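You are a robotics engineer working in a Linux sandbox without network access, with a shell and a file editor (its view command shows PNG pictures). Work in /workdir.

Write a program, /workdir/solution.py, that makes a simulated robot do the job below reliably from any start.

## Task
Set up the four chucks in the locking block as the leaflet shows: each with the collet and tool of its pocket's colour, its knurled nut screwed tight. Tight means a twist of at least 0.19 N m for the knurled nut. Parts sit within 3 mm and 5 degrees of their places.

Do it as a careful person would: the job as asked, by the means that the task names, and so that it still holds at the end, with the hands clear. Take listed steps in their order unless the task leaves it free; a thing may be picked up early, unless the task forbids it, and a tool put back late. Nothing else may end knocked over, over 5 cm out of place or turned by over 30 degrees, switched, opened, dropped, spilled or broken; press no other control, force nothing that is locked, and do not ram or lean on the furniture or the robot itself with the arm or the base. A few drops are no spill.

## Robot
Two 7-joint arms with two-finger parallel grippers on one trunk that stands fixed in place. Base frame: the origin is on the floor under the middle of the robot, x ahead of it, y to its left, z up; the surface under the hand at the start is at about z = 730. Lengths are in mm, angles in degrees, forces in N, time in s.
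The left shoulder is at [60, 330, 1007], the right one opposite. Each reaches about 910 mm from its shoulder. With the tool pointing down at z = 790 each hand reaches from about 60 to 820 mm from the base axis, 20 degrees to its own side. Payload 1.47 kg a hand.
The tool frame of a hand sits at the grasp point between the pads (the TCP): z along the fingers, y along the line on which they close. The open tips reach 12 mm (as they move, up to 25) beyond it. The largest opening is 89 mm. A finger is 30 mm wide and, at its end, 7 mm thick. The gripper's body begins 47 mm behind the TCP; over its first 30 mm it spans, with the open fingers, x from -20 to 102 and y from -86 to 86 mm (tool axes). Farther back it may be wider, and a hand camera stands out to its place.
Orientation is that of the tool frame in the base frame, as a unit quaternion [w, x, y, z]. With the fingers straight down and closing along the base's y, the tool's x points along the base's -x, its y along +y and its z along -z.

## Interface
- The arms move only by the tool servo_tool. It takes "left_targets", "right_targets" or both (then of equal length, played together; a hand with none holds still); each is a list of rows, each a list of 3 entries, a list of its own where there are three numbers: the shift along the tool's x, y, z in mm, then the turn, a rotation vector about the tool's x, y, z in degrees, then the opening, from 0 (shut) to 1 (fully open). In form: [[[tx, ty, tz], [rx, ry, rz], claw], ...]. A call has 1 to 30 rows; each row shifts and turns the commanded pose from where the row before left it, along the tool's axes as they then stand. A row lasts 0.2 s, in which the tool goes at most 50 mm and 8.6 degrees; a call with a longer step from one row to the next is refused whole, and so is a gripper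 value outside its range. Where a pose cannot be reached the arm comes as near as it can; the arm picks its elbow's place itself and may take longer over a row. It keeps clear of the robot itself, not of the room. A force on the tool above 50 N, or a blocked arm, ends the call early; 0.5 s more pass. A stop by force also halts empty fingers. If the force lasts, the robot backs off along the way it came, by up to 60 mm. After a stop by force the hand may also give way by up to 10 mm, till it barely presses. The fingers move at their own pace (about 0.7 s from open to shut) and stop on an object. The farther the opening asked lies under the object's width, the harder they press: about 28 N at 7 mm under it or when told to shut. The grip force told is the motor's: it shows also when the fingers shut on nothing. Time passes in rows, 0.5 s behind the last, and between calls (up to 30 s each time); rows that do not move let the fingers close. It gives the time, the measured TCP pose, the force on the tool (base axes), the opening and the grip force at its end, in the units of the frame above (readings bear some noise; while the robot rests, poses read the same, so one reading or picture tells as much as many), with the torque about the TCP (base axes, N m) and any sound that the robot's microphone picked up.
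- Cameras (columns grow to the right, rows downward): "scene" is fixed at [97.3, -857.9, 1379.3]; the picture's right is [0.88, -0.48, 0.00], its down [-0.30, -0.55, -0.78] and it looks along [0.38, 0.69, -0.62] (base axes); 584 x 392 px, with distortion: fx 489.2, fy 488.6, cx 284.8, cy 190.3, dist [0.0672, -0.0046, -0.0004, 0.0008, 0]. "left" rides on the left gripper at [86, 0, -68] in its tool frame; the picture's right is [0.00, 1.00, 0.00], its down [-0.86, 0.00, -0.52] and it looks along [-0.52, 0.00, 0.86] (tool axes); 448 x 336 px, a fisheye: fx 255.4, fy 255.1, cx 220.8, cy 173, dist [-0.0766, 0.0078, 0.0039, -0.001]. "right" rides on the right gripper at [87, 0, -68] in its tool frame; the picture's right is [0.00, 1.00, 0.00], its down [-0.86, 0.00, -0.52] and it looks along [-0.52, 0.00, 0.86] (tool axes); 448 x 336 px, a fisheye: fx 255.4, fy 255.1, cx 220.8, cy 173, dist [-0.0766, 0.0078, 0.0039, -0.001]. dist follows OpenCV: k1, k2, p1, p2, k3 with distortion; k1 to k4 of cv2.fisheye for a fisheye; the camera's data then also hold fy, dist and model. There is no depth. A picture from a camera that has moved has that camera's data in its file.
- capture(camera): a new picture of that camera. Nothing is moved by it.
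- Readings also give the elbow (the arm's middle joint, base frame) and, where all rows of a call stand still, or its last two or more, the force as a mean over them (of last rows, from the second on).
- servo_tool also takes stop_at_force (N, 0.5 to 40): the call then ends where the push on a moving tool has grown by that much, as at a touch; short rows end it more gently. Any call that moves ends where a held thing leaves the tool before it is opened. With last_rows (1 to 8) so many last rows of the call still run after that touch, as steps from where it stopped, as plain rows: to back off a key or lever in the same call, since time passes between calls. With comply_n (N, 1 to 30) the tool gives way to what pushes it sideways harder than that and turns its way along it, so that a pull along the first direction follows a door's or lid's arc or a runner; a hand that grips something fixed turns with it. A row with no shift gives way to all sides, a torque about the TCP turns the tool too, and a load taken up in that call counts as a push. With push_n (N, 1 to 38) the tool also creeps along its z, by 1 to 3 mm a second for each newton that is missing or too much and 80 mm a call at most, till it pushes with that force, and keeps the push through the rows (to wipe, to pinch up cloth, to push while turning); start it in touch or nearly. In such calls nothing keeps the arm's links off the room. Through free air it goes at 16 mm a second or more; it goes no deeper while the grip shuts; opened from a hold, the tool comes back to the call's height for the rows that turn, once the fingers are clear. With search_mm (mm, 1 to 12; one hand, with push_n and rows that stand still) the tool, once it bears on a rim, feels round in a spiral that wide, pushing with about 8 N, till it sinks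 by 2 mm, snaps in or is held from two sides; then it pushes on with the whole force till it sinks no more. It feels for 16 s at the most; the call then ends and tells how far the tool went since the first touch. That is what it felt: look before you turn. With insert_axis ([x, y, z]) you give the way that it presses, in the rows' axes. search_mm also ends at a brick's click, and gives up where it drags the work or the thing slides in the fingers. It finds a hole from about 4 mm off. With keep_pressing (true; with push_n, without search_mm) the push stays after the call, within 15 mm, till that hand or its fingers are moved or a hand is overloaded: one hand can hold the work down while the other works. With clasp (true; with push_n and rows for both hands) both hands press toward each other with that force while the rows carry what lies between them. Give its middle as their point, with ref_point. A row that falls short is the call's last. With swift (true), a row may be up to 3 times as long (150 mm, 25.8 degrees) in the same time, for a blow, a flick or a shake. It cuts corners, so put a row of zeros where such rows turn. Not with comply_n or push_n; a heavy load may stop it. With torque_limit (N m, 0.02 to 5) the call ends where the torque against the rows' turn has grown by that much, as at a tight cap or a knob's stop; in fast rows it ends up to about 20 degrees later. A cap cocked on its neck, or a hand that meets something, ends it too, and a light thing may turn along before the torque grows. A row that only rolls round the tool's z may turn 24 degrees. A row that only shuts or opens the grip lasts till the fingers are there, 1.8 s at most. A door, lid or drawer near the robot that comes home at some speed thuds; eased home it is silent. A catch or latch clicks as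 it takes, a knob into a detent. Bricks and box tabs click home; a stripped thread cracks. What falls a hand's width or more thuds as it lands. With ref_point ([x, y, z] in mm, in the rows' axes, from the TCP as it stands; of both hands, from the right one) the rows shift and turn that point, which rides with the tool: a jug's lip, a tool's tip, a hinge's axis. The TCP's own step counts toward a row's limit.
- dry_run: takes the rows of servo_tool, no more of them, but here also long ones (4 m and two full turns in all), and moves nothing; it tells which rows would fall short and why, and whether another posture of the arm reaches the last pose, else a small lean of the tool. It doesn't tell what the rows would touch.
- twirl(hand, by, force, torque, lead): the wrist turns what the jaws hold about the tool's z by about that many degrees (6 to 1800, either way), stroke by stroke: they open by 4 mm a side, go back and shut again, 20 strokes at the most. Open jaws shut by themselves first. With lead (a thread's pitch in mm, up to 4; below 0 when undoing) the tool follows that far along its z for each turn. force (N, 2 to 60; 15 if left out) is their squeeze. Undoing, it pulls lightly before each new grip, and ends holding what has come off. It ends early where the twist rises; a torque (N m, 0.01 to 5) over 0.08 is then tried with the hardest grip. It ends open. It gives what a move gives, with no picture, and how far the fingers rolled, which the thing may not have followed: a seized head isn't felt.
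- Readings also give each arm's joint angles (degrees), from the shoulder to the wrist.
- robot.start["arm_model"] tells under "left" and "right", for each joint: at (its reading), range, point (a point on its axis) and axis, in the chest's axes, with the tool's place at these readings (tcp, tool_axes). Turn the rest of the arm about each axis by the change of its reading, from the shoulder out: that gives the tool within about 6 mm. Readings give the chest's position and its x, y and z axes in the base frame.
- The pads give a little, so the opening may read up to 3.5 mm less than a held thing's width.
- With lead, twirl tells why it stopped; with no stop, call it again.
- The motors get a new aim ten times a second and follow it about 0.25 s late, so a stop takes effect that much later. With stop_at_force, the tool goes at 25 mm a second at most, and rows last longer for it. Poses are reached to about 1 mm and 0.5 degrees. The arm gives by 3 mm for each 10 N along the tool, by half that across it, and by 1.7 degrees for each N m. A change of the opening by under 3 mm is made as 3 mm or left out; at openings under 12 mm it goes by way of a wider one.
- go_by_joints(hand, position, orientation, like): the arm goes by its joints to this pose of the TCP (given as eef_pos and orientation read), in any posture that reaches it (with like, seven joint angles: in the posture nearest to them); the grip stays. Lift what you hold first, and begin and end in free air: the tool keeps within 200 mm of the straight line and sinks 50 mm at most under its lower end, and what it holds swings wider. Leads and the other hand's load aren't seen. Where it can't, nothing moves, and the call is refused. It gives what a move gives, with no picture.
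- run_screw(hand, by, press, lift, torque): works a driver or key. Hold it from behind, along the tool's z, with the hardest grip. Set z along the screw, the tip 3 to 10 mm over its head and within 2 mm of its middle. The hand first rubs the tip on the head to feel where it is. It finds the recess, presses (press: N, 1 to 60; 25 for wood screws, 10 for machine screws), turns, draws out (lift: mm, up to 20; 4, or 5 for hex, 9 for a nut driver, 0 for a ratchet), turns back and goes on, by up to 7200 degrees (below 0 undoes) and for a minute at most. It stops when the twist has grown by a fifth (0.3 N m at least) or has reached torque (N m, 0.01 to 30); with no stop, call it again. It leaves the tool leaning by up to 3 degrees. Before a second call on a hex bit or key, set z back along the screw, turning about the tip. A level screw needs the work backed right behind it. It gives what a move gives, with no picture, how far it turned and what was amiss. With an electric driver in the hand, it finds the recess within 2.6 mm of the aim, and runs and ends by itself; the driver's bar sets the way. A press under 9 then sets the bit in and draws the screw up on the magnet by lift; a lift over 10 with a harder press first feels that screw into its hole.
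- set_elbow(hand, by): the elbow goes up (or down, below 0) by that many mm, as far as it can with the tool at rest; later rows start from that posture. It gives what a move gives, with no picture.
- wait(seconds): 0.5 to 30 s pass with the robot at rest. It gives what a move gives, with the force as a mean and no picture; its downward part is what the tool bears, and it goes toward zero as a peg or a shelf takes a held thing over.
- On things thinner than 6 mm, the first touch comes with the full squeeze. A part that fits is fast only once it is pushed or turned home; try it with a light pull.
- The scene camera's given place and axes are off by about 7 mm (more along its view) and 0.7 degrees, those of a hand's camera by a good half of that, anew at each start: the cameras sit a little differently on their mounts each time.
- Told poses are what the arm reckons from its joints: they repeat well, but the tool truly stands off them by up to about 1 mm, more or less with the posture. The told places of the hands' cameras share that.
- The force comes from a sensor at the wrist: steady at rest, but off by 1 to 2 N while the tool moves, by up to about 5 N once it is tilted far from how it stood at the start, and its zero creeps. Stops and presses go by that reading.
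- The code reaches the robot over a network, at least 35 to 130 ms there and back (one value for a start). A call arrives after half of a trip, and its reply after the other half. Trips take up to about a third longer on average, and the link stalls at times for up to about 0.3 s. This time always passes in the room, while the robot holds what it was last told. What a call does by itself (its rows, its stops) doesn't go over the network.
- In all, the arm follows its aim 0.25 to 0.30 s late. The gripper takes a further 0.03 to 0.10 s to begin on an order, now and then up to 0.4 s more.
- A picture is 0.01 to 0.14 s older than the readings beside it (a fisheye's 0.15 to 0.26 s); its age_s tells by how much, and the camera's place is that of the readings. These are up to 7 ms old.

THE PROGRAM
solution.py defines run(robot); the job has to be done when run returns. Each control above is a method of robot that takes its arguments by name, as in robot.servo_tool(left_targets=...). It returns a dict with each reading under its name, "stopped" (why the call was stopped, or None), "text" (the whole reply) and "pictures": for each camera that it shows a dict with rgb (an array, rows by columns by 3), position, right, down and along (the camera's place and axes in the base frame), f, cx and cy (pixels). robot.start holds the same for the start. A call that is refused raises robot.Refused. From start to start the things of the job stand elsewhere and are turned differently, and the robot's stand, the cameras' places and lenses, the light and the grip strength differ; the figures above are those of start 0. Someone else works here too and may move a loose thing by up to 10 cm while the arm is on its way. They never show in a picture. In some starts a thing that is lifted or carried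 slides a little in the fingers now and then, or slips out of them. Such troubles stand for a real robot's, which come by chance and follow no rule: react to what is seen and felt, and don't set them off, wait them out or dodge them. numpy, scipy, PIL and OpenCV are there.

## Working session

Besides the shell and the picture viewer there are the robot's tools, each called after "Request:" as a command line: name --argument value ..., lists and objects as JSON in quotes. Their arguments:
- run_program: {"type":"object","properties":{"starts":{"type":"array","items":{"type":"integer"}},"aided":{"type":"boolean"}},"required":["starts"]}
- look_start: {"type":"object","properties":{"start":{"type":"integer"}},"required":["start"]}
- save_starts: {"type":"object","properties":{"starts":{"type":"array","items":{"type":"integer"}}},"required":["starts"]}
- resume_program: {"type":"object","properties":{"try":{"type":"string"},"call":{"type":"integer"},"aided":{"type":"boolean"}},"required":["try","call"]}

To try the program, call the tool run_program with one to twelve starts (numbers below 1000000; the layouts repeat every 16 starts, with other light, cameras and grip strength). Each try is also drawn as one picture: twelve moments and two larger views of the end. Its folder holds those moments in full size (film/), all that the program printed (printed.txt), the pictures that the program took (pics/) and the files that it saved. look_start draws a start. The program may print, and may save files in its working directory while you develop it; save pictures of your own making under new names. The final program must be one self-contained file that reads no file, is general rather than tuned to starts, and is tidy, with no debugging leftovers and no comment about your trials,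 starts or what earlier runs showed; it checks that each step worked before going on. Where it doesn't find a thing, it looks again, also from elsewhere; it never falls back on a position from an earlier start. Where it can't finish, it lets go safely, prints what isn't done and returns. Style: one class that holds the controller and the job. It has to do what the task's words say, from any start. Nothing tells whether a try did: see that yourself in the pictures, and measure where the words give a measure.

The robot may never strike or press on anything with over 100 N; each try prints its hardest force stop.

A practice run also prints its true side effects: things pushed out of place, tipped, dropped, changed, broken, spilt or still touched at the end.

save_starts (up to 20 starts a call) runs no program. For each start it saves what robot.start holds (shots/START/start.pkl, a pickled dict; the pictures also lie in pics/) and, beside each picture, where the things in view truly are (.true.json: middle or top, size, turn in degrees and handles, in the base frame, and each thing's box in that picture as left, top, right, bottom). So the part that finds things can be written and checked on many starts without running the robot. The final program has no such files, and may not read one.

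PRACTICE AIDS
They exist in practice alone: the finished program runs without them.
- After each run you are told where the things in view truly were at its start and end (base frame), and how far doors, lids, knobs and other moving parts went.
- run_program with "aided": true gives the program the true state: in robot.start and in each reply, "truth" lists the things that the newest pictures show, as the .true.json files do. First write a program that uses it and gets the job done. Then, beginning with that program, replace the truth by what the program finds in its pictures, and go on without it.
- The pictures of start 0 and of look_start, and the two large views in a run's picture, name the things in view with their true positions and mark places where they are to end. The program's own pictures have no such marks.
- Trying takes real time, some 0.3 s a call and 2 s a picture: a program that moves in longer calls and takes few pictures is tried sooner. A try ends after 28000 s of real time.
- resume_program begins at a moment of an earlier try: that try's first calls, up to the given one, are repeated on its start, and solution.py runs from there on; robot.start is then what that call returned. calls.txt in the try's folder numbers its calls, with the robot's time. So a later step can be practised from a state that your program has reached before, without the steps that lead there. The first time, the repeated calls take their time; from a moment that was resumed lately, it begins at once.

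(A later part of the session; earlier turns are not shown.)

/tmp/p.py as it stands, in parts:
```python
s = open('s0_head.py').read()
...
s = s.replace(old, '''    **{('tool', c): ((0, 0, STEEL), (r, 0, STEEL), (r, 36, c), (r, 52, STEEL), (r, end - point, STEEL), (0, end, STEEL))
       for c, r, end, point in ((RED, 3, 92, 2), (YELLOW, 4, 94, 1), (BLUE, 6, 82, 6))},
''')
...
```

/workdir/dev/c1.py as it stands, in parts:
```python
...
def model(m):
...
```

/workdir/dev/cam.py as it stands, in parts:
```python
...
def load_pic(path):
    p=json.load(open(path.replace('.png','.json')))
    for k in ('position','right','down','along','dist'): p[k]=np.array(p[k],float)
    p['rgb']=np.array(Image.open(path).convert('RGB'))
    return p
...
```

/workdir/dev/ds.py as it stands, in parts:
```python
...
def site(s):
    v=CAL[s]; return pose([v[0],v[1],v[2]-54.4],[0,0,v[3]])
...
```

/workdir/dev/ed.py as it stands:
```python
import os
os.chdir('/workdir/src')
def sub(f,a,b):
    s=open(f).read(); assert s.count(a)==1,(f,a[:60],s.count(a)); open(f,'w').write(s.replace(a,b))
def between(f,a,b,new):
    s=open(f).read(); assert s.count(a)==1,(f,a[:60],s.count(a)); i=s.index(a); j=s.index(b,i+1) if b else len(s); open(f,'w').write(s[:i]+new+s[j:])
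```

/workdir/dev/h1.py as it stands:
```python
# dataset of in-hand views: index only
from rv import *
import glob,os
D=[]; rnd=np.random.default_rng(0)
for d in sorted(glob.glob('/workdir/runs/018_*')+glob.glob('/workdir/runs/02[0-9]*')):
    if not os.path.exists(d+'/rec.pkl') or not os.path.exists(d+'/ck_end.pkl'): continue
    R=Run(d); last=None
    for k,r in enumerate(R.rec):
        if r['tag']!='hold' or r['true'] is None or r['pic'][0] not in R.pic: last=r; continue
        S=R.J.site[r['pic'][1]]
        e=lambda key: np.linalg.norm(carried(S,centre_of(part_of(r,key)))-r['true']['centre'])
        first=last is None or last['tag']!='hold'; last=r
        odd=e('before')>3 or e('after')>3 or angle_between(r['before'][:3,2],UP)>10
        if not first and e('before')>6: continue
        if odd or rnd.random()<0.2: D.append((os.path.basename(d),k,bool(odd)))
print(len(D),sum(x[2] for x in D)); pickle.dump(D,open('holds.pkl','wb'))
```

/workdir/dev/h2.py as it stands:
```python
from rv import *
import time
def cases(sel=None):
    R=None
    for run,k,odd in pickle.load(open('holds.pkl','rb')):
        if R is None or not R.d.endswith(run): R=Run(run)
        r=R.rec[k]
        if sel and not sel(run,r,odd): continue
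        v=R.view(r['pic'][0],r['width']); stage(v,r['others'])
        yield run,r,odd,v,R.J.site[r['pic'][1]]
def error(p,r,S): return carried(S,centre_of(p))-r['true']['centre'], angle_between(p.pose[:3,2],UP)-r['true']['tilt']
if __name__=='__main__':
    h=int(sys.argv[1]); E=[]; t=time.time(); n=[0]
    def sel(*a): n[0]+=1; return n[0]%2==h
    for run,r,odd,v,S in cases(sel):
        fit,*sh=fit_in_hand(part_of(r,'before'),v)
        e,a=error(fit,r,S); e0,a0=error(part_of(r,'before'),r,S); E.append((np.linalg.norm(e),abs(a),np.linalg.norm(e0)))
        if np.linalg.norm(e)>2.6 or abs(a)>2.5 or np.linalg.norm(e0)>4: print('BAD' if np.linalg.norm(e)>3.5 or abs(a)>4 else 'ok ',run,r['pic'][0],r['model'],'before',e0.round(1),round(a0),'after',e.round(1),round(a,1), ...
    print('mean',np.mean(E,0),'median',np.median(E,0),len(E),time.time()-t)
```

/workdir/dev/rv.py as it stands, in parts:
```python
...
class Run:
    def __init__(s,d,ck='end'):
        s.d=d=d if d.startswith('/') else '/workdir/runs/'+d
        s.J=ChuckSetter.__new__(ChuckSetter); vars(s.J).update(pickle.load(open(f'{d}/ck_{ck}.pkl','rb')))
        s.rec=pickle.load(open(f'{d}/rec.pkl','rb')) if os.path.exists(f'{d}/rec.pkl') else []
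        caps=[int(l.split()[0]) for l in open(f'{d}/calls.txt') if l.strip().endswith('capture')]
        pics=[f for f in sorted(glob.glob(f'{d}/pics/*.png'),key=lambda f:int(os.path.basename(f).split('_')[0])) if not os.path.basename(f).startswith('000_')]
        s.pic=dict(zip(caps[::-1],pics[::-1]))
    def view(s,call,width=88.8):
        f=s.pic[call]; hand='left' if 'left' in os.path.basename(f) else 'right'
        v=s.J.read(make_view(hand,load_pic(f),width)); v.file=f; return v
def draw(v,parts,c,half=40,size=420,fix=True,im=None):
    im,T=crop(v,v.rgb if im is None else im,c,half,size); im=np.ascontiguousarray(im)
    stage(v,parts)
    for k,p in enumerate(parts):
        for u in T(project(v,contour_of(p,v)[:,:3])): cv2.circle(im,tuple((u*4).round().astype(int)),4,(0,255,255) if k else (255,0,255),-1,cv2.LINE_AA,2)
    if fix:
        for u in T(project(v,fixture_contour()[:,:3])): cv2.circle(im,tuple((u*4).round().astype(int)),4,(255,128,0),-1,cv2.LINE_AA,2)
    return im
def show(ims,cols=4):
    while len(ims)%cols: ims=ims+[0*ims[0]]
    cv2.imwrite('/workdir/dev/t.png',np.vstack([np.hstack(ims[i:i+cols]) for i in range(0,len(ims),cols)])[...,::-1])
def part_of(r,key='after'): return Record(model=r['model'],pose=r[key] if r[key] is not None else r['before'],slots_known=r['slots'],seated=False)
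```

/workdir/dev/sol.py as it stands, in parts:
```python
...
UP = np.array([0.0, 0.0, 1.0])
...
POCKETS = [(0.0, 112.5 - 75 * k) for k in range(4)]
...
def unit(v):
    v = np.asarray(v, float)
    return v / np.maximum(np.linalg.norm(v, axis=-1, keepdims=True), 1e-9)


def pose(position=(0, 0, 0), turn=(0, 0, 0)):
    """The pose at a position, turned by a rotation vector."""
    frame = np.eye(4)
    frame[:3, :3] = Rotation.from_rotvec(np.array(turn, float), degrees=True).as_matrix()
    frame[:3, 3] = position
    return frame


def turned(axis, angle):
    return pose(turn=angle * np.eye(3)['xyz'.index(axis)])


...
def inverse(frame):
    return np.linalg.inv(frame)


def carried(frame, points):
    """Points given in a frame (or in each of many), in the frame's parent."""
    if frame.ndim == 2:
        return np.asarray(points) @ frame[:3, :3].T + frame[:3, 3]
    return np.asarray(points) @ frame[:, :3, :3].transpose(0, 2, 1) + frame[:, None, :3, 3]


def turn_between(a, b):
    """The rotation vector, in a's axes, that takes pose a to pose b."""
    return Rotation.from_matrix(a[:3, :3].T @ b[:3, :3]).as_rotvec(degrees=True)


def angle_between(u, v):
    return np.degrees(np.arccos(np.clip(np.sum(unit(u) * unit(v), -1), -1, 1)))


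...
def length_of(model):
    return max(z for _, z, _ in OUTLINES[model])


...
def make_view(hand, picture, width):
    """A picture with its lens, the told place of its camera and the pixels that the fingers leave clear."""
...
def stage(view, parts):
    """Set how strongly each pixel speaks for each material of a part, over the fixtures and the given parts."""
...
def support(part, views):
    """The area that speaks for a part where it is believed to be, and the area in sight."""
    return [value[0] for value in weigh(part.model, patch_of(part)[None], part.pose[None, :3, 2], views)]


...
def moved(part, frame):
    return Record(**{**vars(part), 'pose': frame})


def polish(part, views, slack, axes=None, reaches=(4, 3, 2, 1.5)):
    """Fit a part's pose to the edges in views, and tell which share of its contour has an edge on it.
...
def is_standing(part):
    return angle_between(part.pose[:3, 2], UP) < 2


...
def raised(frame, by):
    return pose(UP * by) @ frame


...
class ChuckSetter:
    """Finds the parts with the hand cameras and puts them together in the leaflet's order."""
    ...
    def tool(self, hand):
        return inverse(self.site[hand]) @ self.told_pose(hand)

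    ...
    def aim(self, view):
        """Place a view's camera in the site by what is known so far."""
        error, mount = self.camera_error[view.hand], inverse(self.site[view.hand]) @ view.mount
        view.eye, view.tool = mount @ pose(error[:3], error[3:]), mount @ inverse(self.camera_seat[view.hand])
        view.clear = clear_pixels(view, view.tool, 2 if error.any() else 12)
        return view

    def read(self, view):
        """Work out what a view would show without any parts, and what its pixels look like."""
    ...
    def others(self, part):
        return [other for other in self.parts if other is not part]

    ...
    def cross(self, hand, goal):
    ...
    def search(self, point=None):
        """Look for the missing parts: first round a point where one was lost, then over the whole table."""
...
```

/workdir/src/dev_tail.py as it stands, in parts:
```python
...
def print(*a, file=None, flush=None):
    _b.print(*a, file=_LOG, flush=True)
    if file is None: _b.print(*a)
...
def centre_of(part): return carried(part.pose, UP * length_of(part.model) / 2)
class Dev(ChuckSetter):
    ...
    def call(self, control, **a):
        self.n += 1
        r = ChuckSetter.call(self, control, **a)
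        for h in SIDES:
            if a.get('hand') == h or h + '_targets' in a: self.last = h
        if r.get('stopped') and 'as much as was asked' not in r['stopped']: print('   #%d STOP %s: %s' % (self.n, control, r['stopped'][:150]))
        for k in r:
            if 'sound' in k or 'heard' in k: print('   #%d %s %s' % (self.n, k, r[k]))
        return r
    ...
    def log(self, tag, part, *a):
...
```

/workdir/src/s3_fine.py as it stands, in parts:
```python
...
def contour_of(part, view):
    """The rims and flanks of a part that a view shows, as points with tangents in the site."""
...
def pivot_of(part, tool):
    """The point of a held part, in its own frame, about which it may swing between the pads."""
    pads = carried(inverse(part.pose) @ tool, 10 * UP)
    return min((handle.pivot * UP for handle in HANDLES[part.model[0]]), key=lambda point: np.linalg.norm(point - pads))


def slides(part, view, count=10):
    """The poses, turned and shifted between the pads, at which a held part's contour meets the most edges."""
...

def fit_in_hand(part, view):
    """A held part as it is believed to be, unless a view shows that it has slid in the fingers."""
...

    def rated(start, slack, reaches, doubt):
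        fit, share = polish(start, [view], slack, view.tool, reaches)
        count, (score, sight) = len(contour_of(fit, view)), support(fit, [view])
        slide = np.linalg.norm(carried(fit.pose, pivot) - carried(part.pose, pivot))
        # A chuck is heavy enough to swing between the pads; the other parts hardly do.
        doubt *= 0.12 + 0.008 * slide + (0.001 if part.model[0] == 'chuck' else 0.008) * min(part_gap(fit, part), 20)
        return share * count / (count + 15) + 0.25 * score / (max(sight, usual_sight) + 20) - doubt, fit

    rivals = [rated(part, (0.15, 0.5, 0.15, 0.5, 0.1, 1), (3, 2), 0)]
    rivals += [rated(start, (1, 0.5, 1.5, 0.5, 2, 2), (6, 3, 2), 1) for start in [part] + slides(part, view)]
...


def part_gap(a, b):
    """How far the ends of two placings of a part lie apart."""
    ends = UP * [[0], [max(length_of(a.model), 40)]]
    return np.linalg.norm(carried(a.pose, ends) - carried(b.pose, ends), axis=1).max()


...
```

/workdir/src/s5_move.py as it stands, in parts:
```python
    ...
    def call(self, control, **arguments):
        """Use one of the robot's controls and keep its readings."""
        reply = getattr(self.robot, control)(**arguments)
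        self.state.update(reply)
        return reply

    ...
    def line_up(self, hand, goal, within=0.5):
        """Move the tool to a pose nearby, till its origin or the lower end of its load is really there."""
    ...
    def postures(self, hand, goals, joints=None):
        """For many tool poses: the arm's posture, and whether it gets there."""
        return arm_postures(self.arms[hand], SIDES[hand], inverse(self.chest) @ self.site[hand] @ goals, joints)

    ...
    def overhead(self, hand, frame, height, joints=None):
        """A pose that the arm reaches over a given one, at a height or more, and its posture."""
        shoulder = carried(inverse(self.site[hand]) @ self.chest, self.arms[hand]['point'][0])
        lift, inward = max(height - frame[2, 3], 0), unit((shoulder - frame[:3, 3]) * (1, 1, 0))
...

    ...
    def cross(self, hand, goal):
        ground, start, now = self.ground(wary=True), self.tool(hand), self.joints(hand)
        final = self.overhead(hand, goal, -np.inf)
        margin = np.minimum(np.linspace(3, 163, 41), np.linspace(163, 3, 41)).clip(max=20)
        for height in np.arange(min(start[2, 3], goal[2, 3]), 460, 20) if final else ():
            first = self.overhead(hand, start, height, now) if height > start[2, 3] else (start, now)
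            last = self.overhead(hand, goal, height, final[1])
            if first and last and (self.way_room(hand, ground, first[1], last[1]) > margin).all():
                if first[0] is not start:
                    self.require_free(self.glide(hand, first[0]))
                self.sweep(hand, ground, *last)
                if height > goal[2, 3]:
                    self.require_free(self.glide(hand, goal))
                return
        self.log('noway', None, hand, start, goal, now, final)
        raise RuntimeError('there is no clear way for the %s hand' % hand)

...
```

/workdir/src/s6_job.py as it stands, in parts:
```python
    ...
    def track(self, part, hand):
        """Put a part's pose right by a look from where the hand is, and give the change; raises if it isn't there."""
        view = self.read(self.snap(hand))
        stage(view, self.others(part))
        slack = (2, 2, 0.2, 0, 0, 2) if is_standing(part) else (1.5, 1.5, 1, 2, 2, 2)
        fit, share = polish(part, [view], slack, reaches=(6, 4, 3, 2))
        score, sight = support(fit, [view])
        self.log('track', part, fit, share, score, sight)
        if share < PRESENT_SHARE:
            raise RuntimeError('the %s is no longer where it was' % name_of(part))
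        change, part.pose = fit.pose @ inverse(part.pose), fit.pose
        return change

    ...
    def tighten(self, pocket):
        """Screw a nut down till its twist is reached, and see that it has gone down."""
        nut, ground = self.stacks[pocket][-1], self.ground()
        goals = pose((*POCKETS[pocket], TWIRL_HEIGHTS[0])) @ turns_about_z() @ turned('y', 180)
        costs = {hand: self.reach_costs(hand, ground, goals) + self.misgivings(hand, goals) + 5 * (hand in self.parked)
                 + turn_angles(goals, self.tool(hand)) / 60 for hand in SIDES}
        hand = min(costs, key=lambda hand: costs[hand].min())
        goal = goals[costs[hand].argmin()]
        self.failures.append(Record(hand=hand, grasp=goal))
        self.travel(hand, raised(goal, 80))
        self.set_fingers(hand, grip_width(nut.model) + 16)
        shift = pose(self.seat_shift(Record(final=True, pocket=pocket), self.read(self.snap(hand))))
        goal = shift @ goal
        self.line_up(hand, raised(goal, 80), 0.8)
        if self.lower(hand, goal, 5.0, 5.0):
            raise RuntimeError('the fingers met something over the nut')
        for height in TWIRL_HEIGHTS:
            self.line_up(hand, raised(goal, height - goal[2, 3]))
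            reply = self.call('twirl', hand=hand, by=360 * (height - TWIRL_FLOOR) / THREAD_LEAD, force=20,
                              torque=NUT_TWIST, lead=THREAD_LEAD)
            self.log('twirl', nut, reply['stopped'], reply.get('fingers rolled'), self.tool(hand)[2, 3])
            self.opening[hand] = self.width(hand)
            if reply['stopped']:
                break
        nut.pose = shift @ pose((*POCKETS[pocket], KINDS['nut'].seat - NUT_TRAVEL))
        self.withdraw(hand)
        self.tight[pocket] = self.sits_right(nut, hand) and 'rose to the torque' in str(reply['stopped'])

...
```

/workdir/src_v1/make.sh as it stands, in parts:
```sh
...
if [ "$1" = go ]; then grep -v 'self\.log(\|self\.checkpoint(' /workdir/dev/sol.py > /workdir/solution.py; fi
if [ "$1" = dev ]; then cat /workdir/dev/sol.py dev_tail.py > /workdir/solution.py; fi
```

```bash
cd /workdir/runs; grep -h noway 023_start1[24]/log.txt; grep -B8 -A6 "falls short" 023_start13/log.txt 023_start21/log.txt | cut -d- -f2- | cut -c1-200; sed -n '/^#44[0-9]/,/^#47[0-9]/p' 023_start21/log.txt | cut -c1-200
```

```text
#582 t835 noway right [[-0.885, 0.466, 0.003, -212.52], [0.466, 0.885, 0.003, -243.919], [-0.001, 0.004, -1.0, 101.358], [0.0, 0.0, 0.0, 1.0]] [[0.987, -0.001, 0.162, -214.625], [-0.001, -1.0, -0.0, -249.022], [0.162, -0.0, -0.987, 64.135], [0.0, 0.0, 0.0, 1.0]] [3.4, -29.6, 0.1, 166.6, 0.3, 42.9, -149.0] None
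#692 t949 noway right [[-0.393, -0.92, 0.002, -207.035], [-0.92, 0.393, 0.004, -201.9], [-0.004, -0.001, -1.0, 100.158], [0.0, 0.0, 0.0, 1.0]] [[-0.914, 0.005, 0.406, -211.262], [0.004, 1.0, -0.002, -190.479], [-0.406, -0.0, -0.914, 64.214], [0.0, 0.0, 0.0, 1.0]] [35.0, -28.2, 0.4, 166.0, 0.6, 41.9, 148.0] None
#796 t1214 swept right [0.6, -0.5, 0.3] [0.4, 0.1, -0.6, -0.1, 0.4, 0.0, -0.3] [29.4, 27.6, -0.0, 82.3, -0.0, 70.1, 89.3]
#802 t1286 twirl nut: None 990.0 127.2
   #804 STOP twirl: the twist at the wrist rose to the torque asked for
#804 t1314 twirl nut: the twist at the wrist rose to the torque asked for 93.0 128.7
#807 t1318 check nut: mv [ 0.  -0.4  0.6] rot [0.1 0.2 0. ] err [-0.8 -0.1 -0.7] tilt 0.2/0 0.62 633 1154
== checkpoint 0807 call 807 cpu 128
#809 t1321 swept right [-0.5, -0.0, -0.4] [0.2, 0.1, -0.2, -0.2, 0.0, 0.2, 0.0] [22.8, 20.1, -0.0, 90.4, -0.0, 69.6, 7.8]
#816 t1395 twirl nut: None 1080.0 124.9
023_start13/log.txt:Trouble: the right arm falls short of its goal
== checkpoint 0822 call 822 cpu 129
#824 t1410 swept right [-0.2, 0.3, 0.6] [-1.6, -1.9, 3.1, 0.2, -1.9, -1.2, 1.2] [44.9, 46.2, -59.6, 88.5, 38.9, 97.6, 42.2]
#825 t1413 swept right [0.1, -0.1, 0.5] [0.0, 0.0, 0.0, -0.2, 0.0, 0.2, 0.2] [15.6, 14.1, -0.0, 89.8, -0.0, 76.1, -89.5]
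   #837 STOP twirl: the twist at the wrist rose to the torque asked for
#837 t1499 twirl nut: the twist at the wrist rose to the torque asked for 1078.0 126.8
#840 t1502 check nut: mv [0.  0.  0.7] rot [-0.1  0.4 -0. ] err [-1.2  0.5 -0.8] tilt 0.4/0 0.59 651 1111
-
#1218 t1661 swept left [-0.0, 0.3, 0.1] [-1.0, -0.0, 1.3, 0.0, -0.6, -0.0, 0.2] [20.2, 30.1, 0.0, 78.4, -0.0, 71.5, -99.9]
#1225 t1732 twirl nut: None 970.0 127.1
   #1227 STOP twirl: the twist at the wrist rose to the torque asked for
#1227 t1760 twirl nut: the twist at the wrist rose to the torque asked for 115.0 127.4
#1230 t1764 check nut: mv [-0.1  0.3  0.5] rot [ 0.   0.1 -0. ] err [ 0.  -0.1 -0.4] tilt 0.1/0 0.66 759 1131
== checkpoint 1230 call 1230 cpu 129
#1232 t1767 swept left [-0.4, -0.3, 0.0] [0.1, -0.3, -0.0, 0.5, -0.2, -0.4, 0.3] [26.5, 37.7, 0.0, 63.3, -0.0, 79.0, 11.3]
#1241 t1841 twirl nut: None 1080.0 125.8
023_start21/log.txt:Trouble: the left arm falls short of its goal
== checkpoint 1247 call 1247 cpu 130
#1249 t1853 swept left [-0.9, -0.3, 0.2] [0.2, -0.7, -1.4, 0.6, 1.3, -0.7, -0.2] [8.9, 59.8, 54.7, 53.1, -39.7, 103.9, -41.3]
#1250 t1857 swept left [0.4, 0.1, -0.2] [-1.6, 0.3, 4.4, -0.3, -3.5, 0.2, 0.9] [32.1, 47.4, 0.0, 38.7, -0.0, 93.8, 92.0]
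   #1259 STOP twirl: the twist at the wrist rose to the torque asked for
#1259 t1940 twirl nut: the twist at the wrist rose to the torque asked for 1090.0 127.4
#1262 t1943 check nut: mv [-0.2  0.1 -1.3] rot [-0.   0.3 -0. ] err [ 0.4 -0.2  1.4] tilt 0.3/0 0.56 500 1082
#440 t634 down blue tool: (0, 0, 0) True -0.3
#444 t638 check blue tool: mv [ 0.1 -0.1  0.3] rot [-0.2  0.3  0. ] err [ 0.5 -0.5 -0.7] tilt 0.4/0 0.46 161 272
== checkpoint 0444 call 444 cpu 82
#446 t640 swept right [-0.1, -0.7, 0.7] [-0.3, -0.4, 0.3, 0.6, -0.0, -0.4, 0.1] [9.6, 35.3, -0.0, 69.0, 0.0, 75.7, 0.0]
#451 t647 swept right [-0.4, 0.0, 0.5] [-1.5, -0.1, 2.3, 0.1, 3.8, -0.1, -3.5] [7.1, 16.3, 1.6, 136.5, -1.2, -12.8, 30.2]
#453 t648 seen red tool: [  40. -305.   46.] err [ 0.  -0.8 -0.4] tilt 0.0/0 0.70 91 148
#453 t648 plan red tool: at [  40.2 -305.4   46. ] tilt 0 right cost 17 slant 30 open 26 -> [  0.  112.5  76. ] True
#454 t652 swept right [-0.2, 0.1, 0.5] [-0.7, -0.1, 0.6, 0.1, -1.4, 0.1, 1.1] [9.7, 20.5, 0.5, 118.6, 16.0, 11.5, -21.4]
#457 t654 track red tool: mv [2.3 0.1 1.3] rot [-0. -0.  0.] err [ 2.6 -0.1 -0.4] tilt 0.0/0 0.68 17 38
#461 t660 track red tool: mv [-0.4  0.2 -0.2] rot [ 0. -0. -0.] err [ 2.2 -0.4 -0.4] tilt 0.0/0 0.47 67 73
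#462 t661 shut red tool: w 6.0 g 24
#465 t664 hold red tool: mv [-0.6  0.1 -0.8] rot [ -0.  -13.   -0.1] err [ 1.3  0.9 -0.6] tilt 12.9/0 0.66
#467 t668 swept right [0.3, -0.1, 0.3] [0.1, -0.0, -0.1, -0.2, 0.3, 0.2, -0.2] [42.3, 37.4, -0.1, 84.9, -29.2, 17.3, 37.3]
#470 t671 hold red tool: mv [0.2 0.1 0.4] rot [ 0.  -0.6  0.6] err [ 2.2  1.3 -0.2] tilt 0.7/13 0.77
```

```bash
cd /workdir/dev; cat > b1.py <<'E'
# net misalignment at the first try, in tool axes
from rv import *
import re,glob,collections
E=collections.defaultdict(list)
for d in sorted(glob.glob('/workdir/runs/02[0-9]*')):
    if not os.path.exists(d+'/rec.pkl'): continue
    R=Run(d); L=open(d+'/log.txt').read().splitlines()
    for k,r in enumerate(R.rec):
        if r['tag']!='hold' or r['true'] is None: continue
        n=r['pic'][0]; sh=[l for l in L if l.startswith('#%d '%n) and ' shift ' in l]
        nx=[q for q in R.rec[k+1:k+4] if q['tag']=='check' and q['model']==r['model']]
        if not sh or not nx or nx[0]['true'] is None or n not in R.pic: continue
        shift=np.array(re.search(r'\[([^\]]*)\]',sh[0]).group(1).split(),float); S=R.J.site[r['pic'][1]]
        v=R.J.aim(make_view(r['pic'][1],load_pic(R.pic[n]),r['width']))
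        if v.tool[2,2]>-0.9: continue
        p=part_of(r); seat=min(POCKETS,key=lambda s:abs(s[1]-centre_of(p)[1]))
        he=carried(S,centre_of(p))-r['true']['centre']; se=carried(S,(*seat,0))-nx[0]['true']['centre']; se[2]=0; he[2]=0
        y=unit(v.tool[:3,1]*(1,1,0)); x=np.cross(y,-UP)
        E[r['model'][0],round(angle_between(v.tool[:3,2],-UP)/15)*15].append([he@x,se@x,shift@x,he@y,se@y,shift@y])
for k in sorted(E):
    A=np.array(E[k]); net=A[:,[1,4]]+A[:,[2,5]]-A[:,[0,3]]; raw=A[:,[1,4]]-A[:,[0,3]]
    print(k,len(A),'mean hold,site,shift x|y',A.mean(0),'net',net.mean(0),net.std(0),'without shift',raw.mean(0),raw.std(0))
E
OMP_NUM_THREADS=1 python b1.py
```

```text
('chuck', 0) 57 mean hold,site,shift x|y [-0.02  0.36 -0.37  0.23 -0.13  0.2 ] net [ 0.02 -0.16] [0.67 0.43] without shift [ 0.38 -0.36] [0.7  0.52]
('chuck', 15) 12 mean hold,site,shift x|y [ 0.28  0.55 -0.39  0.12  0.11 -0.06] net [-0.11 -0.07] [0.71 0.53] without shift [ 0.27 -0.01] [0.81 0.62]
('collet', 0) 49 mean hold,site,shift x|y [ 0.12 -0.08 -0.    0.33 -0.09  0.3 ] net [-0.2  -0.12] [0.6  0.64] without shift [-0.2  -0.42] [0.73 0.84]
('collet', 15) 2 mean hold,site,shift x|y [-0.97 -0.   -0.12  0.19  0.84 -0.38] net [0.85 0.27] [0.41 0.36] without shift [0.97 0.65] [0.27 0.08]
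('nut', 0) 37 mean hold,site,shift x|y [ 0.08  0.13  0.37  0.48 -0.12  0.46] net [ 0.42 -0.13] [0.7  0.75] without shift [ 0.05 -0.6 ] [0.75 0.74]
('nut', 15) 7 mean hold,site,shift x|y [1.04 0.54 0.64 0.35 0.05 0.26] net [ 0.15 -0.04] [0.57 0.59] without shift [-0.5 -0.3] [0.21 0.59]
('tool', 0) 36 mean hold,site,shift x|y [ 0.32 -0.46  0.3   0.33 -0.2   0.55] net [-0.47  0.02] [0.81 0.7 ] without shift [-0.78 -0.53] [0.79 0.81]
('tool', 15) 8 mean hold,site,shift x|y [ 0.54 -0.14  0.48  0.24  0.    0.4 ] net [-0.21  0.17] [1.28 0.6 ] without shift [-0.69 -0.24] [1.04 0.71]
```

```bash
cd /workdir/runs; ls 023_start13 | grep -v ck_; sed -n 805,840p 023_start13/calls.txt; grep -h twirl 02[23]*/log.txt | grep -v STOP | awk '{print $(NF-1), $NF, ($5=="None"?"none":"TIGHT")}' | tr '\n' ';'
```

```text
calls.txt
film
film.png
log.txt
pics
printed.txt
rec.pkl
solution.py
805 1318.2 s capture
806 1319.6 s servo_tool
807 1320.7 s go_by_joints
808 1321.7 s servo_tool
809 1322.6 s servo_tool
810 1323.7 s wait
811 1323.8 s capture
812 1324.9 s servo_tool
813 1328.7 s servo_tool
814 1395.3 s twirl
815 1398.0 s servo_tool
816 1399.7 s servo_tool
817 1400.5 s servo_tool
818 1401.4 s servo_tool
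819 1402.3 s servo_tool
820 1404.0 s servo_tool
821 1406.1 s servo_tool
822 1409.5 s go_by_joints
823 1413.0 s go_by_joints
824 1414.3 s servo_tool
825 1415.2 s servo_tool
826 1416.3 s wait
827 1416.4 s capture
828 1417.4 s servo_tool
829 1421.5 s servo_tool
830 1422.4 s servo_tool
831 1423.2 s servo_tool
832 1424.1 s servo_tool
833 1425.0 s servo_tool
834 1425.9 s servo_tool
835 1499.3 s twirl
836 1501.4 s servo_tool
837 1502.5 s wait
838 1502.6 s capture
839 1504.2 s go_by_joints
840 1505.7 s servo_tool
1070.0 126.2 none;1.0 130.0 TIGHT;1070.0 126.4 none;10.0 127.1 TIGHT;1040.0 127.3 none;36.0 128.5 TIGHT;1060.0 127.0 none;10.0 126.4 TIGHT;1060.0 126.5 none;16.0 127.1 TIGHT;1040.0 126.6 none;30.0 126.6 TIGHT;1060.0 127.2 none;20.0 127.6 TIGHT;1050.0 126.2 TIGHT;970.0 128.2 none;108.0 126.5 TIGHT;1053.0 125.8 TIGHT;970.0 126.4 none;108.0 126.9 TIGHT;1070.0 124.3 none;2.0 127.0 TIGHT;1050.0 125.3 none;42.0 129.8 TIGHT;1070.0 127.5 none;1.0 127.6 TIGHT;1050.0 125.8 none;21.0 126.5 TIGHT;1020.0 126.7 none;68.0 127.5 TIGHT;970.0 126.8 none;108.0 126.9 TIGHT;1038.0 125.0 TIGHT;970.0 127.5 none;107.0 127.1 TIGHT;1048.0 127.8 TIGHT;970.0 127.5 none;112.0 126.5 TIGHT;1070.0 125.1 none;85.0 127.6 TIGHT;990.0 127.2 none;93.0 128.7 TIGHT;1080.0 124.9 none;1078.0 126.8 TIGHT;10.0 130.3 TIGHT;1060.0 125.1 none;11.0 127.1 TIGHT;1050.0 126.2 none;41.0 127.0 TIGHT;1050.0 126.4 TIGHT;970.0 126.5 none;123.0 126.5 TIGHT;1060.0 126.6 none;10.0 127.5 TIGHT;1050.0 126.5 none;20.0 126.6 TIGHT;1020.0 126.6 none;80.0 126.7 TIGHT;960.0 127.3 none;122.0 126.6 TIGHT;1050.0 127.0 none;41.0 126.9 TIGHT;1039.0 126.1 TIGHT;960.0 125.0 none;112.0 127.0 TIGHT;1060.0 125.9 none;20.0 127.6 TIGHT;1030.0 127.0 TIGHT;970.0 127.1 none;115.0 127.4 TIGHT;1080.0 125.8 none;1090.0 127.4 TIGHT;2.0 130.2 TIGHT;1063.0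 127.2 TIGHT;970.0 128.1 none;108.0 126.7 TIGHT;1045.0 127.4 TIGHT;970.0 126.8 none;108.0 127.6 TIGHT;
```

```bash
cd /workdir/runs; for f in 01[89]*/log.txt 02*/log.txt; do grep -E "swept|twirl nut" $f | awk -v f=$f '/swept/{j=$NF; h=$4; n=0} /twirl nut/{ if(n++==0) printf "\n%s %s J7 %s", substr(f,1,11),h,j; printf " | %s %s %s",($5=="None"?"none":"TIGHT"),$(NF-1),$NF}'; done | tr -d ']' | sort -k4,4n | awk '{printf "%-75s%s", $0, (NR%2?"":"\n")}'
```

```text
023_start21 left J7 -99.9 | none 970.0 127.1 | TIGHT 115.0 127.4           023_start14 left J7 -91.1 | none 970.0 126.5 | TIGHT 123.0 126.5           
023_start13 right J7 -89.5 | TIGHT 1078.0 126.8                            020_start11 left J7 -86.1 | none 970.0 126.6 | TIGHT 115.0 127.5           
020_start8/ right J7 -50.4 | TIGHT 1048.0 126.4                            023_start21 left J7 -48.6 | TIGHT 2.0 130.2                                
020_start7/ left J7 -44.7 | none 1020.0 125.7 | TIGHT 63.0 127.1           020_start8/ right J7 -42.6 | TIGHT 1060.0 126.6                            
023_start12 right J7 -35.1 | TIGHT 1048.0 127.8                            022_start5/ left J7 -33.6 | none 1040.0 126.6 | TIGHT 30.0 126.6           
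022_start6/ right J7 -25.2 | TIGHT 1053.0 125.8                            023_start22 right J7 -25.1 | TIGHT 1045.0 127.4                            
020_start7/ left J7 -20.6 | none 1050.0 126.1 | TIGHT 21.0 126.6           023_start14 left J7 -13.5 | none 1050.0 126.2 | TIGHT 41.0 127.0           
022_start5/ left J7 -13.0 | none 1060.0 127.2 | TIGHT 20.0 127.6           022_start9/ left J7 -12.9 | none 1050.0 125.3 | TIGHT 42.0 129.8           
018_start2/ right J7 -12.5 | none 1070.0 125.6 | TIGHT 2.0 126.9           020_start7/ left J7 -12.0 | none 1070.0 124.5 | TIGHT 10.0 126.4           
022_start6/ right J7 -11.1 | TIGHT 1050.0 126.2                            023_start22 right J7 -11.0 | TIGHT 1063.0 127.2                            
022_start5/ left J7 -9.9 | none 1060.0 126.5 | TIGHT 16.0 127.1            023_start12 right J7 -7.1 | TIGHT 1038.0 125.0                             
018_start2/ right J7 -5.2 | none 1060.0 125.5 | TIGHT 11.0 127.1           022_start9/ left J7 -3.6 | none 1070.0 124.3 | TIGHT 2.0 127.0             
023_start20 right J7 -2.2 | TIGHT 1039.0 126.1                             023_start21 left J7 -1.7 | TIGHT 1030.0 127.0                              
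018_start2/ right J7 -0.3 | TIGHT 1032.0 126.4                             022_start4/ right J7 -0.1 | none 1060.0 127.0 | TIGHT 10.0 126.4           
023_start20 right J7 -0.1 | none 1060.0 125.9 | TIGHT 20.0 127.6                                                                                      
018_start3/ right J7 1.3 | none 1070.0 125.5 | TIGHT 1.0 126.7             022_start4/ right J7 2.7 | none 1070.0 126.2 | TIGHT 1.0 130.0             
020_start11 left J7 2.9 | none 1050.0 126.2 | TIGHT 29.0 126.8             023_start13 right J7 5.1 | none 1070.0 125.1 | TIGHT 85.0 127.6            
023_start13 right J7 7.8 | none 1080.0 124.9                               018_start1/ right J7 7.9 | none 1070.0 125.9 | TIGHT 10.0 126.4            
020_start12 right J7 7.9 | none 1060.0 127.5 | TIGHT 10.0 127.6            023_start14 left J7 8.2 | TIGHT 1050.0 126.4                               
023_start14 left J7 8.7 | none 1060.0 125.1 | TIGHT 11.0 127.1             020_start12 right J7 9.9 | none 1050.0 127.6 | TIGHT 19.0 126.6            
018_start3/ right J7 10.0 | none 1080.0 126.8 | TIGHT 11.0 124.9           023_start21 left J7 11.3 | none 1080.0 125.8                               
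023_start10 right J7 12.4 | none 1050.0 125.8 | TIGHT 21.0 126.5           022_start4/ right J7 12.8 | none 1070.0 126.4 | TIGHT 10.0 127.1           
023_start15 right J7 14.0 | none 1060.0 126.6 | TIGHT 10.0 127.5           020_start8/ right J7 14.5 | none 1070.0 127.2 | TIGHT 9.0 127.3            
018_start1/ right J7 16.9 | none 1070.0 126.0 | TIGHT 16.0 127.3           023_start20 right J7 17.7 | none 1050.0 127.0 | TIGHT 41.0 126.9           
023_start10 right J7 19.0 | none 1070.0 127.5 | TIGHT 1.0 127.6            022_start4/ right J7 21.9 | none 1040.0 127.3 | TIGHT 36.0 128.5           
023_start15 right J7 23.1 | none 1050.0 126.5 | TIGHT 20.0 126.6           020_start8/ right J7 24.0 | none 1040.0 126.5 | TIGHT 30.0 126.9           
020_start11 left J7 25.3 | TIGHT 1064.0 126.4                              018_start3/ right J7 25.4 | none 1060.0 126.1 | TIGHT 17.0 127.0           
020_start11 left J7 26.5 | TIGHT 1038.0 127.2                              020_start12 right J7 32.1 | none 1030.0 127.0 | TIGHT 53.0 127.2           
018_start1/ right J7 32.2 | none 1030.0 127.2 | TIGHT 47.0 127.2           023_start10 right J7 34.8 | none 1020.0 126.7 | TIGHT 68.0 127.5           
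018_start1/ right J7 39.9 | none 1020.0 127.2 | TIGHT 47.0 127.6           023_start15 right J7 46.5 | none 1020.0 126.6 | TIGHT 80.0 126.7           
018_start3/ right J7 48.0 | none 548.0 125.6 | none 480.0 125.3 | TIGHT 41.0 127.8023_start13 right J7 52.8 | TIGHT 10.0 130.3                               
020_start7/ right J7 68.1 | none 1000.0 127.6 | TIGHT 63.0 127.4           022_start6/ right J7 86.5 | none 970.0 126.4 | TIGHT 108.0 126.9           
023_start10 right J7 86.5 | none 970.0 126.8 | TIGHT 108.0 126.9           023_start22 right J7 86.6 | none 970.0 126.8 | TIGHT 108.0 127.6           
022_start6/ right J7 87.3 | none 970.0 128.2 | TIGHT 108.0 126.5           023_start22 right J7 87.4 | none 970.0 128.1 | TIGHT 108.0 126.7           
023_start13 right J7 89.3 | none 990.0 127.2 | TIGHT 93.0 128.7            023_start12 right J7 91.8 | none 970.0 127.5 | TIGHT 107.0 127.1           
023_start21 left J7 92.0 | TIGHT 1090.0 127.4                              023_start12 right J7 92.1 | none 970.0 127.5 | TIGHT 112.0 126.5           
023_start20 right J7 96.9 | none 960.0 125.0 | TIGHT 112.0 127.0           018_start2/ right J7 99.1 | none 960.0 126.6 | TIGHT 120.0 127.4           
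023_start15 right J7 99.5 | none 960.0 127.3 | TIGHT 122.0 126.6           
```

```bash
cd /workdir/dev; cat > b2.py <<'E'
from rv import *
ims=[]
for run,ck,calls in (('023_start13','0807',(813,829,840)),('023_start21','1230',(1236,1254,1262))):
    R=Run(run,ck); print([c for c in R.pic if abs(c-calls[1])<25])
    k=[i for i,t in enumerate(R.J.tight) if not t][0]; nut=R.J.stacks[k][-1]
    for c in sorted(R.pic):
        if calls[0]-3<=c<=calls[2]:
            v=R.view(c,58); stage(v,R.J.others(nut)); fit,share=polish(nut,[v],(0.5,0.5,4,2,2,1),reaches=(6,4,3,2)); print(run,c,fit.pose[:3,3],angle_between(fit.pose[:3,2],UP),share)
            ims.append(draw(v,[nut],centre_of(nut),45,380,False))
show(ims,3)
E
OMP_NUM_THREADS=1 python b2.py
```

```text
[848, 842, 838, 827, 811, 805]
023_start13 811 [  0.07 -37.49  92.31] 0.2709599192757573 0.6450315089628849
023_start13 827 [ -0.64 -37.19  89.01] 2.2434442996897337 0.42667969397898425
023_start13 838 [ -0.13 -37.7   87.98] 0.29631447692059165 0.6906614163158059
[1272, 1266, 1262, 1254, 1236, 1230]
023_start21 1236 [ -0.02 -37.06  93.37] 0.5600225585683761 0.5250847811539293
023_start21 1254 [  0.21 -37.45  88.82] 1.5308991658350213 0.5421733424963592
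023_start21 1262 [ -0.22 -37.52  90.68] 0.6009694386541445 0.34708407652527407
```

```bash
cd /workdir/dev; cat > p.py <<'E'
from ed import *
sub('s5_move.py','final = self.overhead(hand, goal, -np.inf)','final = self.overhead(hand, goal, -np.inf, self.postures(hand, goal[None])[0][0])')
sub('s6_job.py','''            self.line_up(hand, raised(goal, height - goal[2, 3]))
''','''            self.line_up(hand, raised(goal, height - goal[2, 3]) @ turned('z', turn_between(goal, self.tool(hand))[2]))
''')
sub('dev_tail.py','''        self.n += 1
        r = ChuckSetter.call(self, control, **a)
''','''        r = ChuckSetter.call(self, control, **a)
        self.n += 1
''')
E
python p.py; ../src/make.sh; cat > b3.py <<'E'
from rv import *
ims=[]
R=Run('023_start21')
for r in R.rec:
    if r['pic'][0] in (457,461,465,470):
        v=R.view(r['pic'][0],r['width']); S=R.J.site[r['pic'][1]]; p=part_of(r); c=carried(inverse(S),r['true']['centre'])
        print(r['pic'],r['tag'],c,r['true']['tilt'])
        true=moved(p,pose(c-46*UP)) if r['pic'][0]<470 else p
        ims.append((draw(v,[p],carried(p.pose,40*UP),45,380,False),draw(v,[true],carried(p.pose,40*UP),45,380,False)))
show([a for a,b in ims]+[b for a,b in ims],4)
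E
OMP_NUM_THREADS=1 python b3.py
```

```text
(457, 'right') track [  40.12 -304.6    46.36] 0
(461, 'right') track [  40.12 -304.6    46.36] 0
(465, 'right') hold [  40.12 -305.6    82.36] 0
(470, 'right') hold [ -2.34 112.35 167.36] 13
```

View /workdir/dev/t.png

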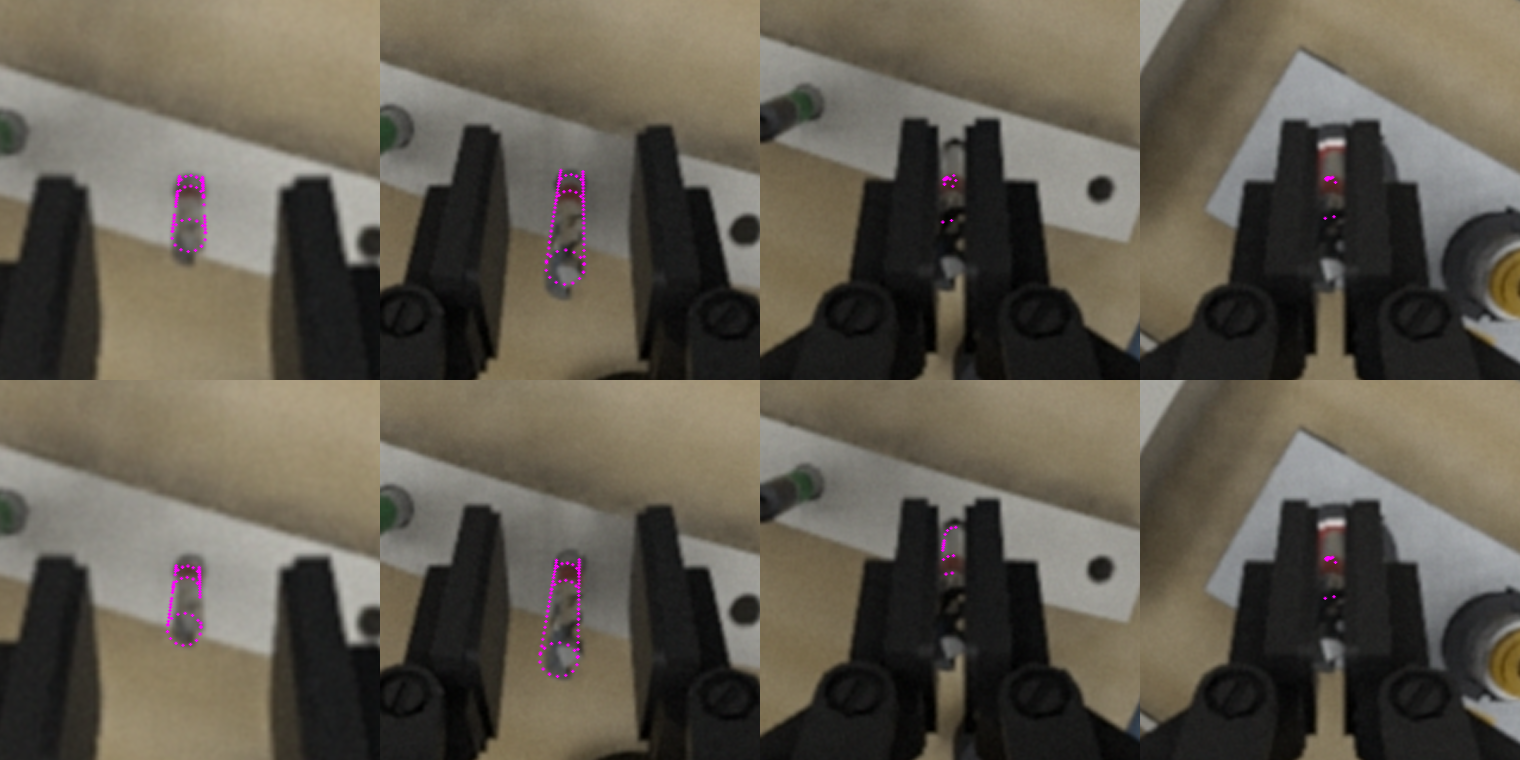

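```bash
cd /workdir/dev; cat > b4.py <<'E'
from rv import *
import glob,collections
E=collections.defaultdict(list); h=int(sys.argv[1])
for d in sorted(glob.glob('/workdir/runs/02[23]*'))[h::2]:
    R=Run(d); L=open(d+'/log.txt').read().splitlines(); ref=[int(l.split()[0][1:]) for l in L if ' refused ' in l]; last=None
    for r in R.rec:
        first=last!='track'; last=r['tag']
        if r['tag']!='track' or r['true'] is None or not first: continue
        n=r['pic'][0]-sum(x<r['pic'][0] for x in ref)
        if n not in R.pic: continue
        S=R.J.site[r['pic'][1]]; p=part_of(r,'before'); er=lambda q:np.linalg.norm((carried(S,centre_of(q))-r['true']['centre'])[:2])
        if er(p)>8: continue
        v=R.view(n,r['width']); stage(v,r['others'])
        slack=(2,2,0.2,0,0,2) if is_standing(p) else (1.5,1.5,1,2,2,2)
        a,sa=polish(p,[v],slack,reaches=(6,4,3,2)); b,sb=polish(p,[v],np.array(slack)/2,reaches=(2,2))
        E[p.model[0]].append((er(p),er(a),er(b),er(a if sa>sb+0.12 else b)))
        if max(E[p.model[0]][-1])>1.9: print(d[-11:],n,p.model,np.round(E[p.model[0]][-1],1),round(sa,2),round(sb,2))
for k in E: print(k,len(E[k]),np.mean(E[k],0).round(2),np.max(E[k],0).round(1))
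E
(OMP_NUM_THREADS=1 python b4.py 0 > o0.txt & OMP_NUM_THREADS=1 python b4.py 1 > o1.txt; wait); cat o0.txt o1.txt
```

```text
023_start21 457 ('tool', 0) [0.8 2.6 0.8 0.8] 0.68 0.7
chuck 27 [0.75 0.67 0.67 0.67] [1.9 1.1 1.1 1.1]
collet 29 [0.75 0.79 0.79 0.79] [1.8 1.3 1.4 1.4]
nut 35 [0.72 0.73 0.72 0.72] [1.4 1.5 1.5 1.5]
tool 29 [0.84 0.83 0.76 0.76] [1.4 2.6 1.6 1.6]
chuck 28 [0.99 0.91 0.9  0.9 ] [1.5 1.6 1.6 1.6]
collet 26 [0.91 0.91 0.91 0.91] [1.7 1.6 1.6 1.6]
tool 24 [0.58 0.63 0.58 0.58] [1.  1.6 0.9 0.9]
nut 24 [0.67 0.61 0.62 0.62] [1.6 1.3 1.2 1.2]
```

```bash
cd /workdir/dev; cat > p.py <<'E'
from ed import *
sub('s6_job.py','''        slack = (2, 2, 0.2, 0, 0, 2) if is_standing(part) else (1.5, 1.5, 1, 2, 2, 2)
        fit, share = polish(part, [view], slack, reaches=(6, 4, 3, 2))
        score, sight = support(fit, [view])
        self.log('track', part, fit, share, score, sight)
''','''        slack = np.array((1, 1, 0.1, 0, 0, 1) if is_standing(part) else (1, 1, 0.5, 1, 1, 1))
        near, far = polish(part, [view], slack, reaches=(2, 2)), polish(part, [view], 2 * slack, reaches=(6, 4, 3, 2))
        fit, share = far if far[1] > near[1] + 0.12 else near
        self.log('track', part, fit, share, *support(fit, [view]))
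''')
between('s3_fine.py','def fit_in_hand','def part_gap','''def fit_in_hand(part, view):
    """A held part as it is believed to be, unless a view shows that it has slid in the fingers."""
    pivot, usual_sight = pivot_of(part, view.tool), support(part, [view])[1]

    def rated(start, slack, reaches, doubt):
        fit, share = polish(start, [view], slack, view.tool, reaches)
        count, (score, sight) = len(contour_of(fit, view)), support(fit, [view])
        slide = np.linalg.norm(carried(fit.pose, pivot) - carried(part.pose, pivot))
        # Only a chuck is heavy enough to swing freely between the pads, and no part swings up by itself.
        sinks = (fit.pose[2, 2] - part.pose[2, 2]) * (pivot[2] - length_of(part.model) / 2) > 0
        stiffness = 0.001 if part.model[0] == 'chuck' else 0.005 if sinks else 0.02
        doubt *= 0.12 + 0.012 * slide + stiffness * min(angle_between(fit.pose[:3, 2], part.pose[:3, 2]), 20)
        return share * count / (count + 15) + 0.25 * score / (max(sight, usual_sight) + 20) - doubt, fit

    rivals = [rated(part, (0.15, 0.5, 0.15, 0.5, 0.1, 1), (3, 2), 0)]
    rivals += [rated(start, (1, 0.5, 1.5, 0.5, 2, 2), (6, 3, 2), 1) for start in [part] + slides(part, view)]
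    return max(rivals, key=lambda rival: rival[0])[1]


''')
E
python p.py; ../src/make.sh
cat > p.py <<'E'
s=open('rv.py').read()
s=s.replace("        s.pic=dict(zip(caps[::-1],pics[::-1]))\n","""        s.pic=dict(zip(caps[::-1],pics[::-1]))
        if int(os.path.basename(d)[:3])<=23:
            ref=[int(l.split()[0][1:]) for l in open(d+'/log.txt') if ' refused ' in l]
            for r in s.rec: r['pic']=(r['pic'][0]-sum(x<r['pic'][0] for x in ref),r['pic'][1])
""")
open('rv.py','w').write(s)
s=open('h2.py').read().replace("fit,*sh=fit_in_hand(part_of(r,'before'),v)","fit=fit_in_hand(part_of(r,'before'),v); sh=polish(fit,[v],np.full(6,.01),reaches=(2,))[1]"); open('h2.py','w').write(s)
s=open('h1.py').read().replace("if not first and e('before')>6: continue","if not first and (e('before')>6 or abs(angle_between(r['before'][:3,2],UP)-r['true']['tilt'])>8): continue").replace("rnd.random()<0.2","rnd.random()<0.25"); open('h1.py','w').write(s)
E
python p.py; OMP_NUM_THREADS=1 python h1.py; (OMP_NUM_THREADS=1 python h2.py 0 > o0.txt & OMP_NUM_THREADS=1 python h2.py 1 > o1.txt; wait); cat o0.txt o1.txt
```

```text
199 63
ok  018_start2 245 ('collet', 0) before [-3.2  0.4 -1.3] 0 after [-3.2  0.  -1.2] 0.2 0.43
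ok  020_start11 238 ('chuck', None) before [-1.5 -9.6 21. ] 42 after [-0.4 -2.1 -0.9] 0.5 0.59
ok  020_start12 296 ('chuck', None) before [0.1 2.8 6.3] 8 after [ 0.1  1.  -0.3] 0.6 0.61
ok  020_start8 166 ('chuck', None) before [ 1.1 15.1 21.4] 45 after [-1.5  0.5  0.4] 0.7 0.63
ok  020_start8 865 ('chuck', None) before [-1.3 -2.9 -1.2] -1 after [-0.7 -1.6 -2.2] -0.1 0.62
ok  022_start4 359 ('chuck', None) before [ 2.1  7.1 13.9] 24 after [ 0.2 -0.3 -0.3] 0.1 0.56
ok  022_start6 850 ('nut', None) before [ 2.9 -0.6  0.8] 3 after [ 2.9 -0.6  0.7] 3.0 0.36
BAD 023_start13 243 ('chuck', None) before [ 3.5  0.6 -1.4] -4 after [ 3.6  0.4 -1.5] -3.7 0.66
ok  023_start20 322 ('collet', 2) before [-1.4  2.2 -1.3] 0 after [-1.6  1.8 -1.5] 0.2 0.63
ok  023_start21 1004 ('tool', 0) before [ 2.3  0.2 -0.2] -3 after [-1.2 -0.6 -2.9] -1.1 0.63
mean [1.37 0.53 2.15] median [1.21 0.39 1.47] 99 51.55706310272217
ok  018_start1 260 ('chuck', None) before [ 1.2 -7.6 17.9] 31 after [ 1.  -2.1 -0.7] 0.6 0.62
ok  018_start2 201 ('chuck', None) before [ -3.3 -10.8  16.7] 36 after [-0.7 -0.6  0.3] -0.1 0.74
ok  018_start2 348 ('collet', 2) before [-1.9  0.9 -1.8] 0 after [-1.9  0.9 -1.9] 0.1 0.66
ok  020_start12 203 ('chuck', None) before [ 0.8 -0.6  4. ] 0 after [ 1.1 -0.9  1.8] 0.1 0.72
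BAD 020_start7 471 ('tool', 0) before [1.8 1.2 4.8] -1 after [1.8 1.1 4.8] -0.9 0.71
ok  020_start8 903 ('chuck', None) before [13.1 -5.2 20.6] 44 after [0.1 0.8 0.7] -0.1 0.72
BAD 022_start4 295 ('chuck', None) before [-16.8  -2.6  20. ] 55 after [-5.1 -1.4 -5.9] -1.6 0.51
ok  022_start6 844 ('nut', None) before [2.5 0.3 3.8] -2 after [ 0.8 -0.1  3. ] -2.8 0.54
ok  022_start9 170 ('chuck', None) before [ 1.4 -0.   4.8] 0 after [ 1.8 -0.1  1.3] 0.4 0.65
ok  023_start13 236 ('chuck', None) before [ -3.2 -24.7  25. ] 66 after [-0.1 -1.1  0.9] 0.6 0.62
ok  023_start14 779 ('nut', None) before [ 0.9 -1.1  4.1] 0 after [ 0.2 -0.9  0.2] 1.2 0.42
ok  023_start20 219 ('chuck', None) before [-2.1  0.3 -1.8] 0 after [-2.  -0.1 -1.9] 0.4 0.53
ok  023_start20 359 ('collet', 1) before [-1.7  1.2 -2.2] 0 after [-1.7  1.2 -2.2] 0.3 0.6
BAD 023_start21 1010 ('tool', 0) before [2.8 0.8 2.4] -2 after [2.7 0.9 2.4] -2.0 0.72
mean [1.41 0.52 2.79] median [1.23 0.34 1.47] 100 52.87997317314148
```

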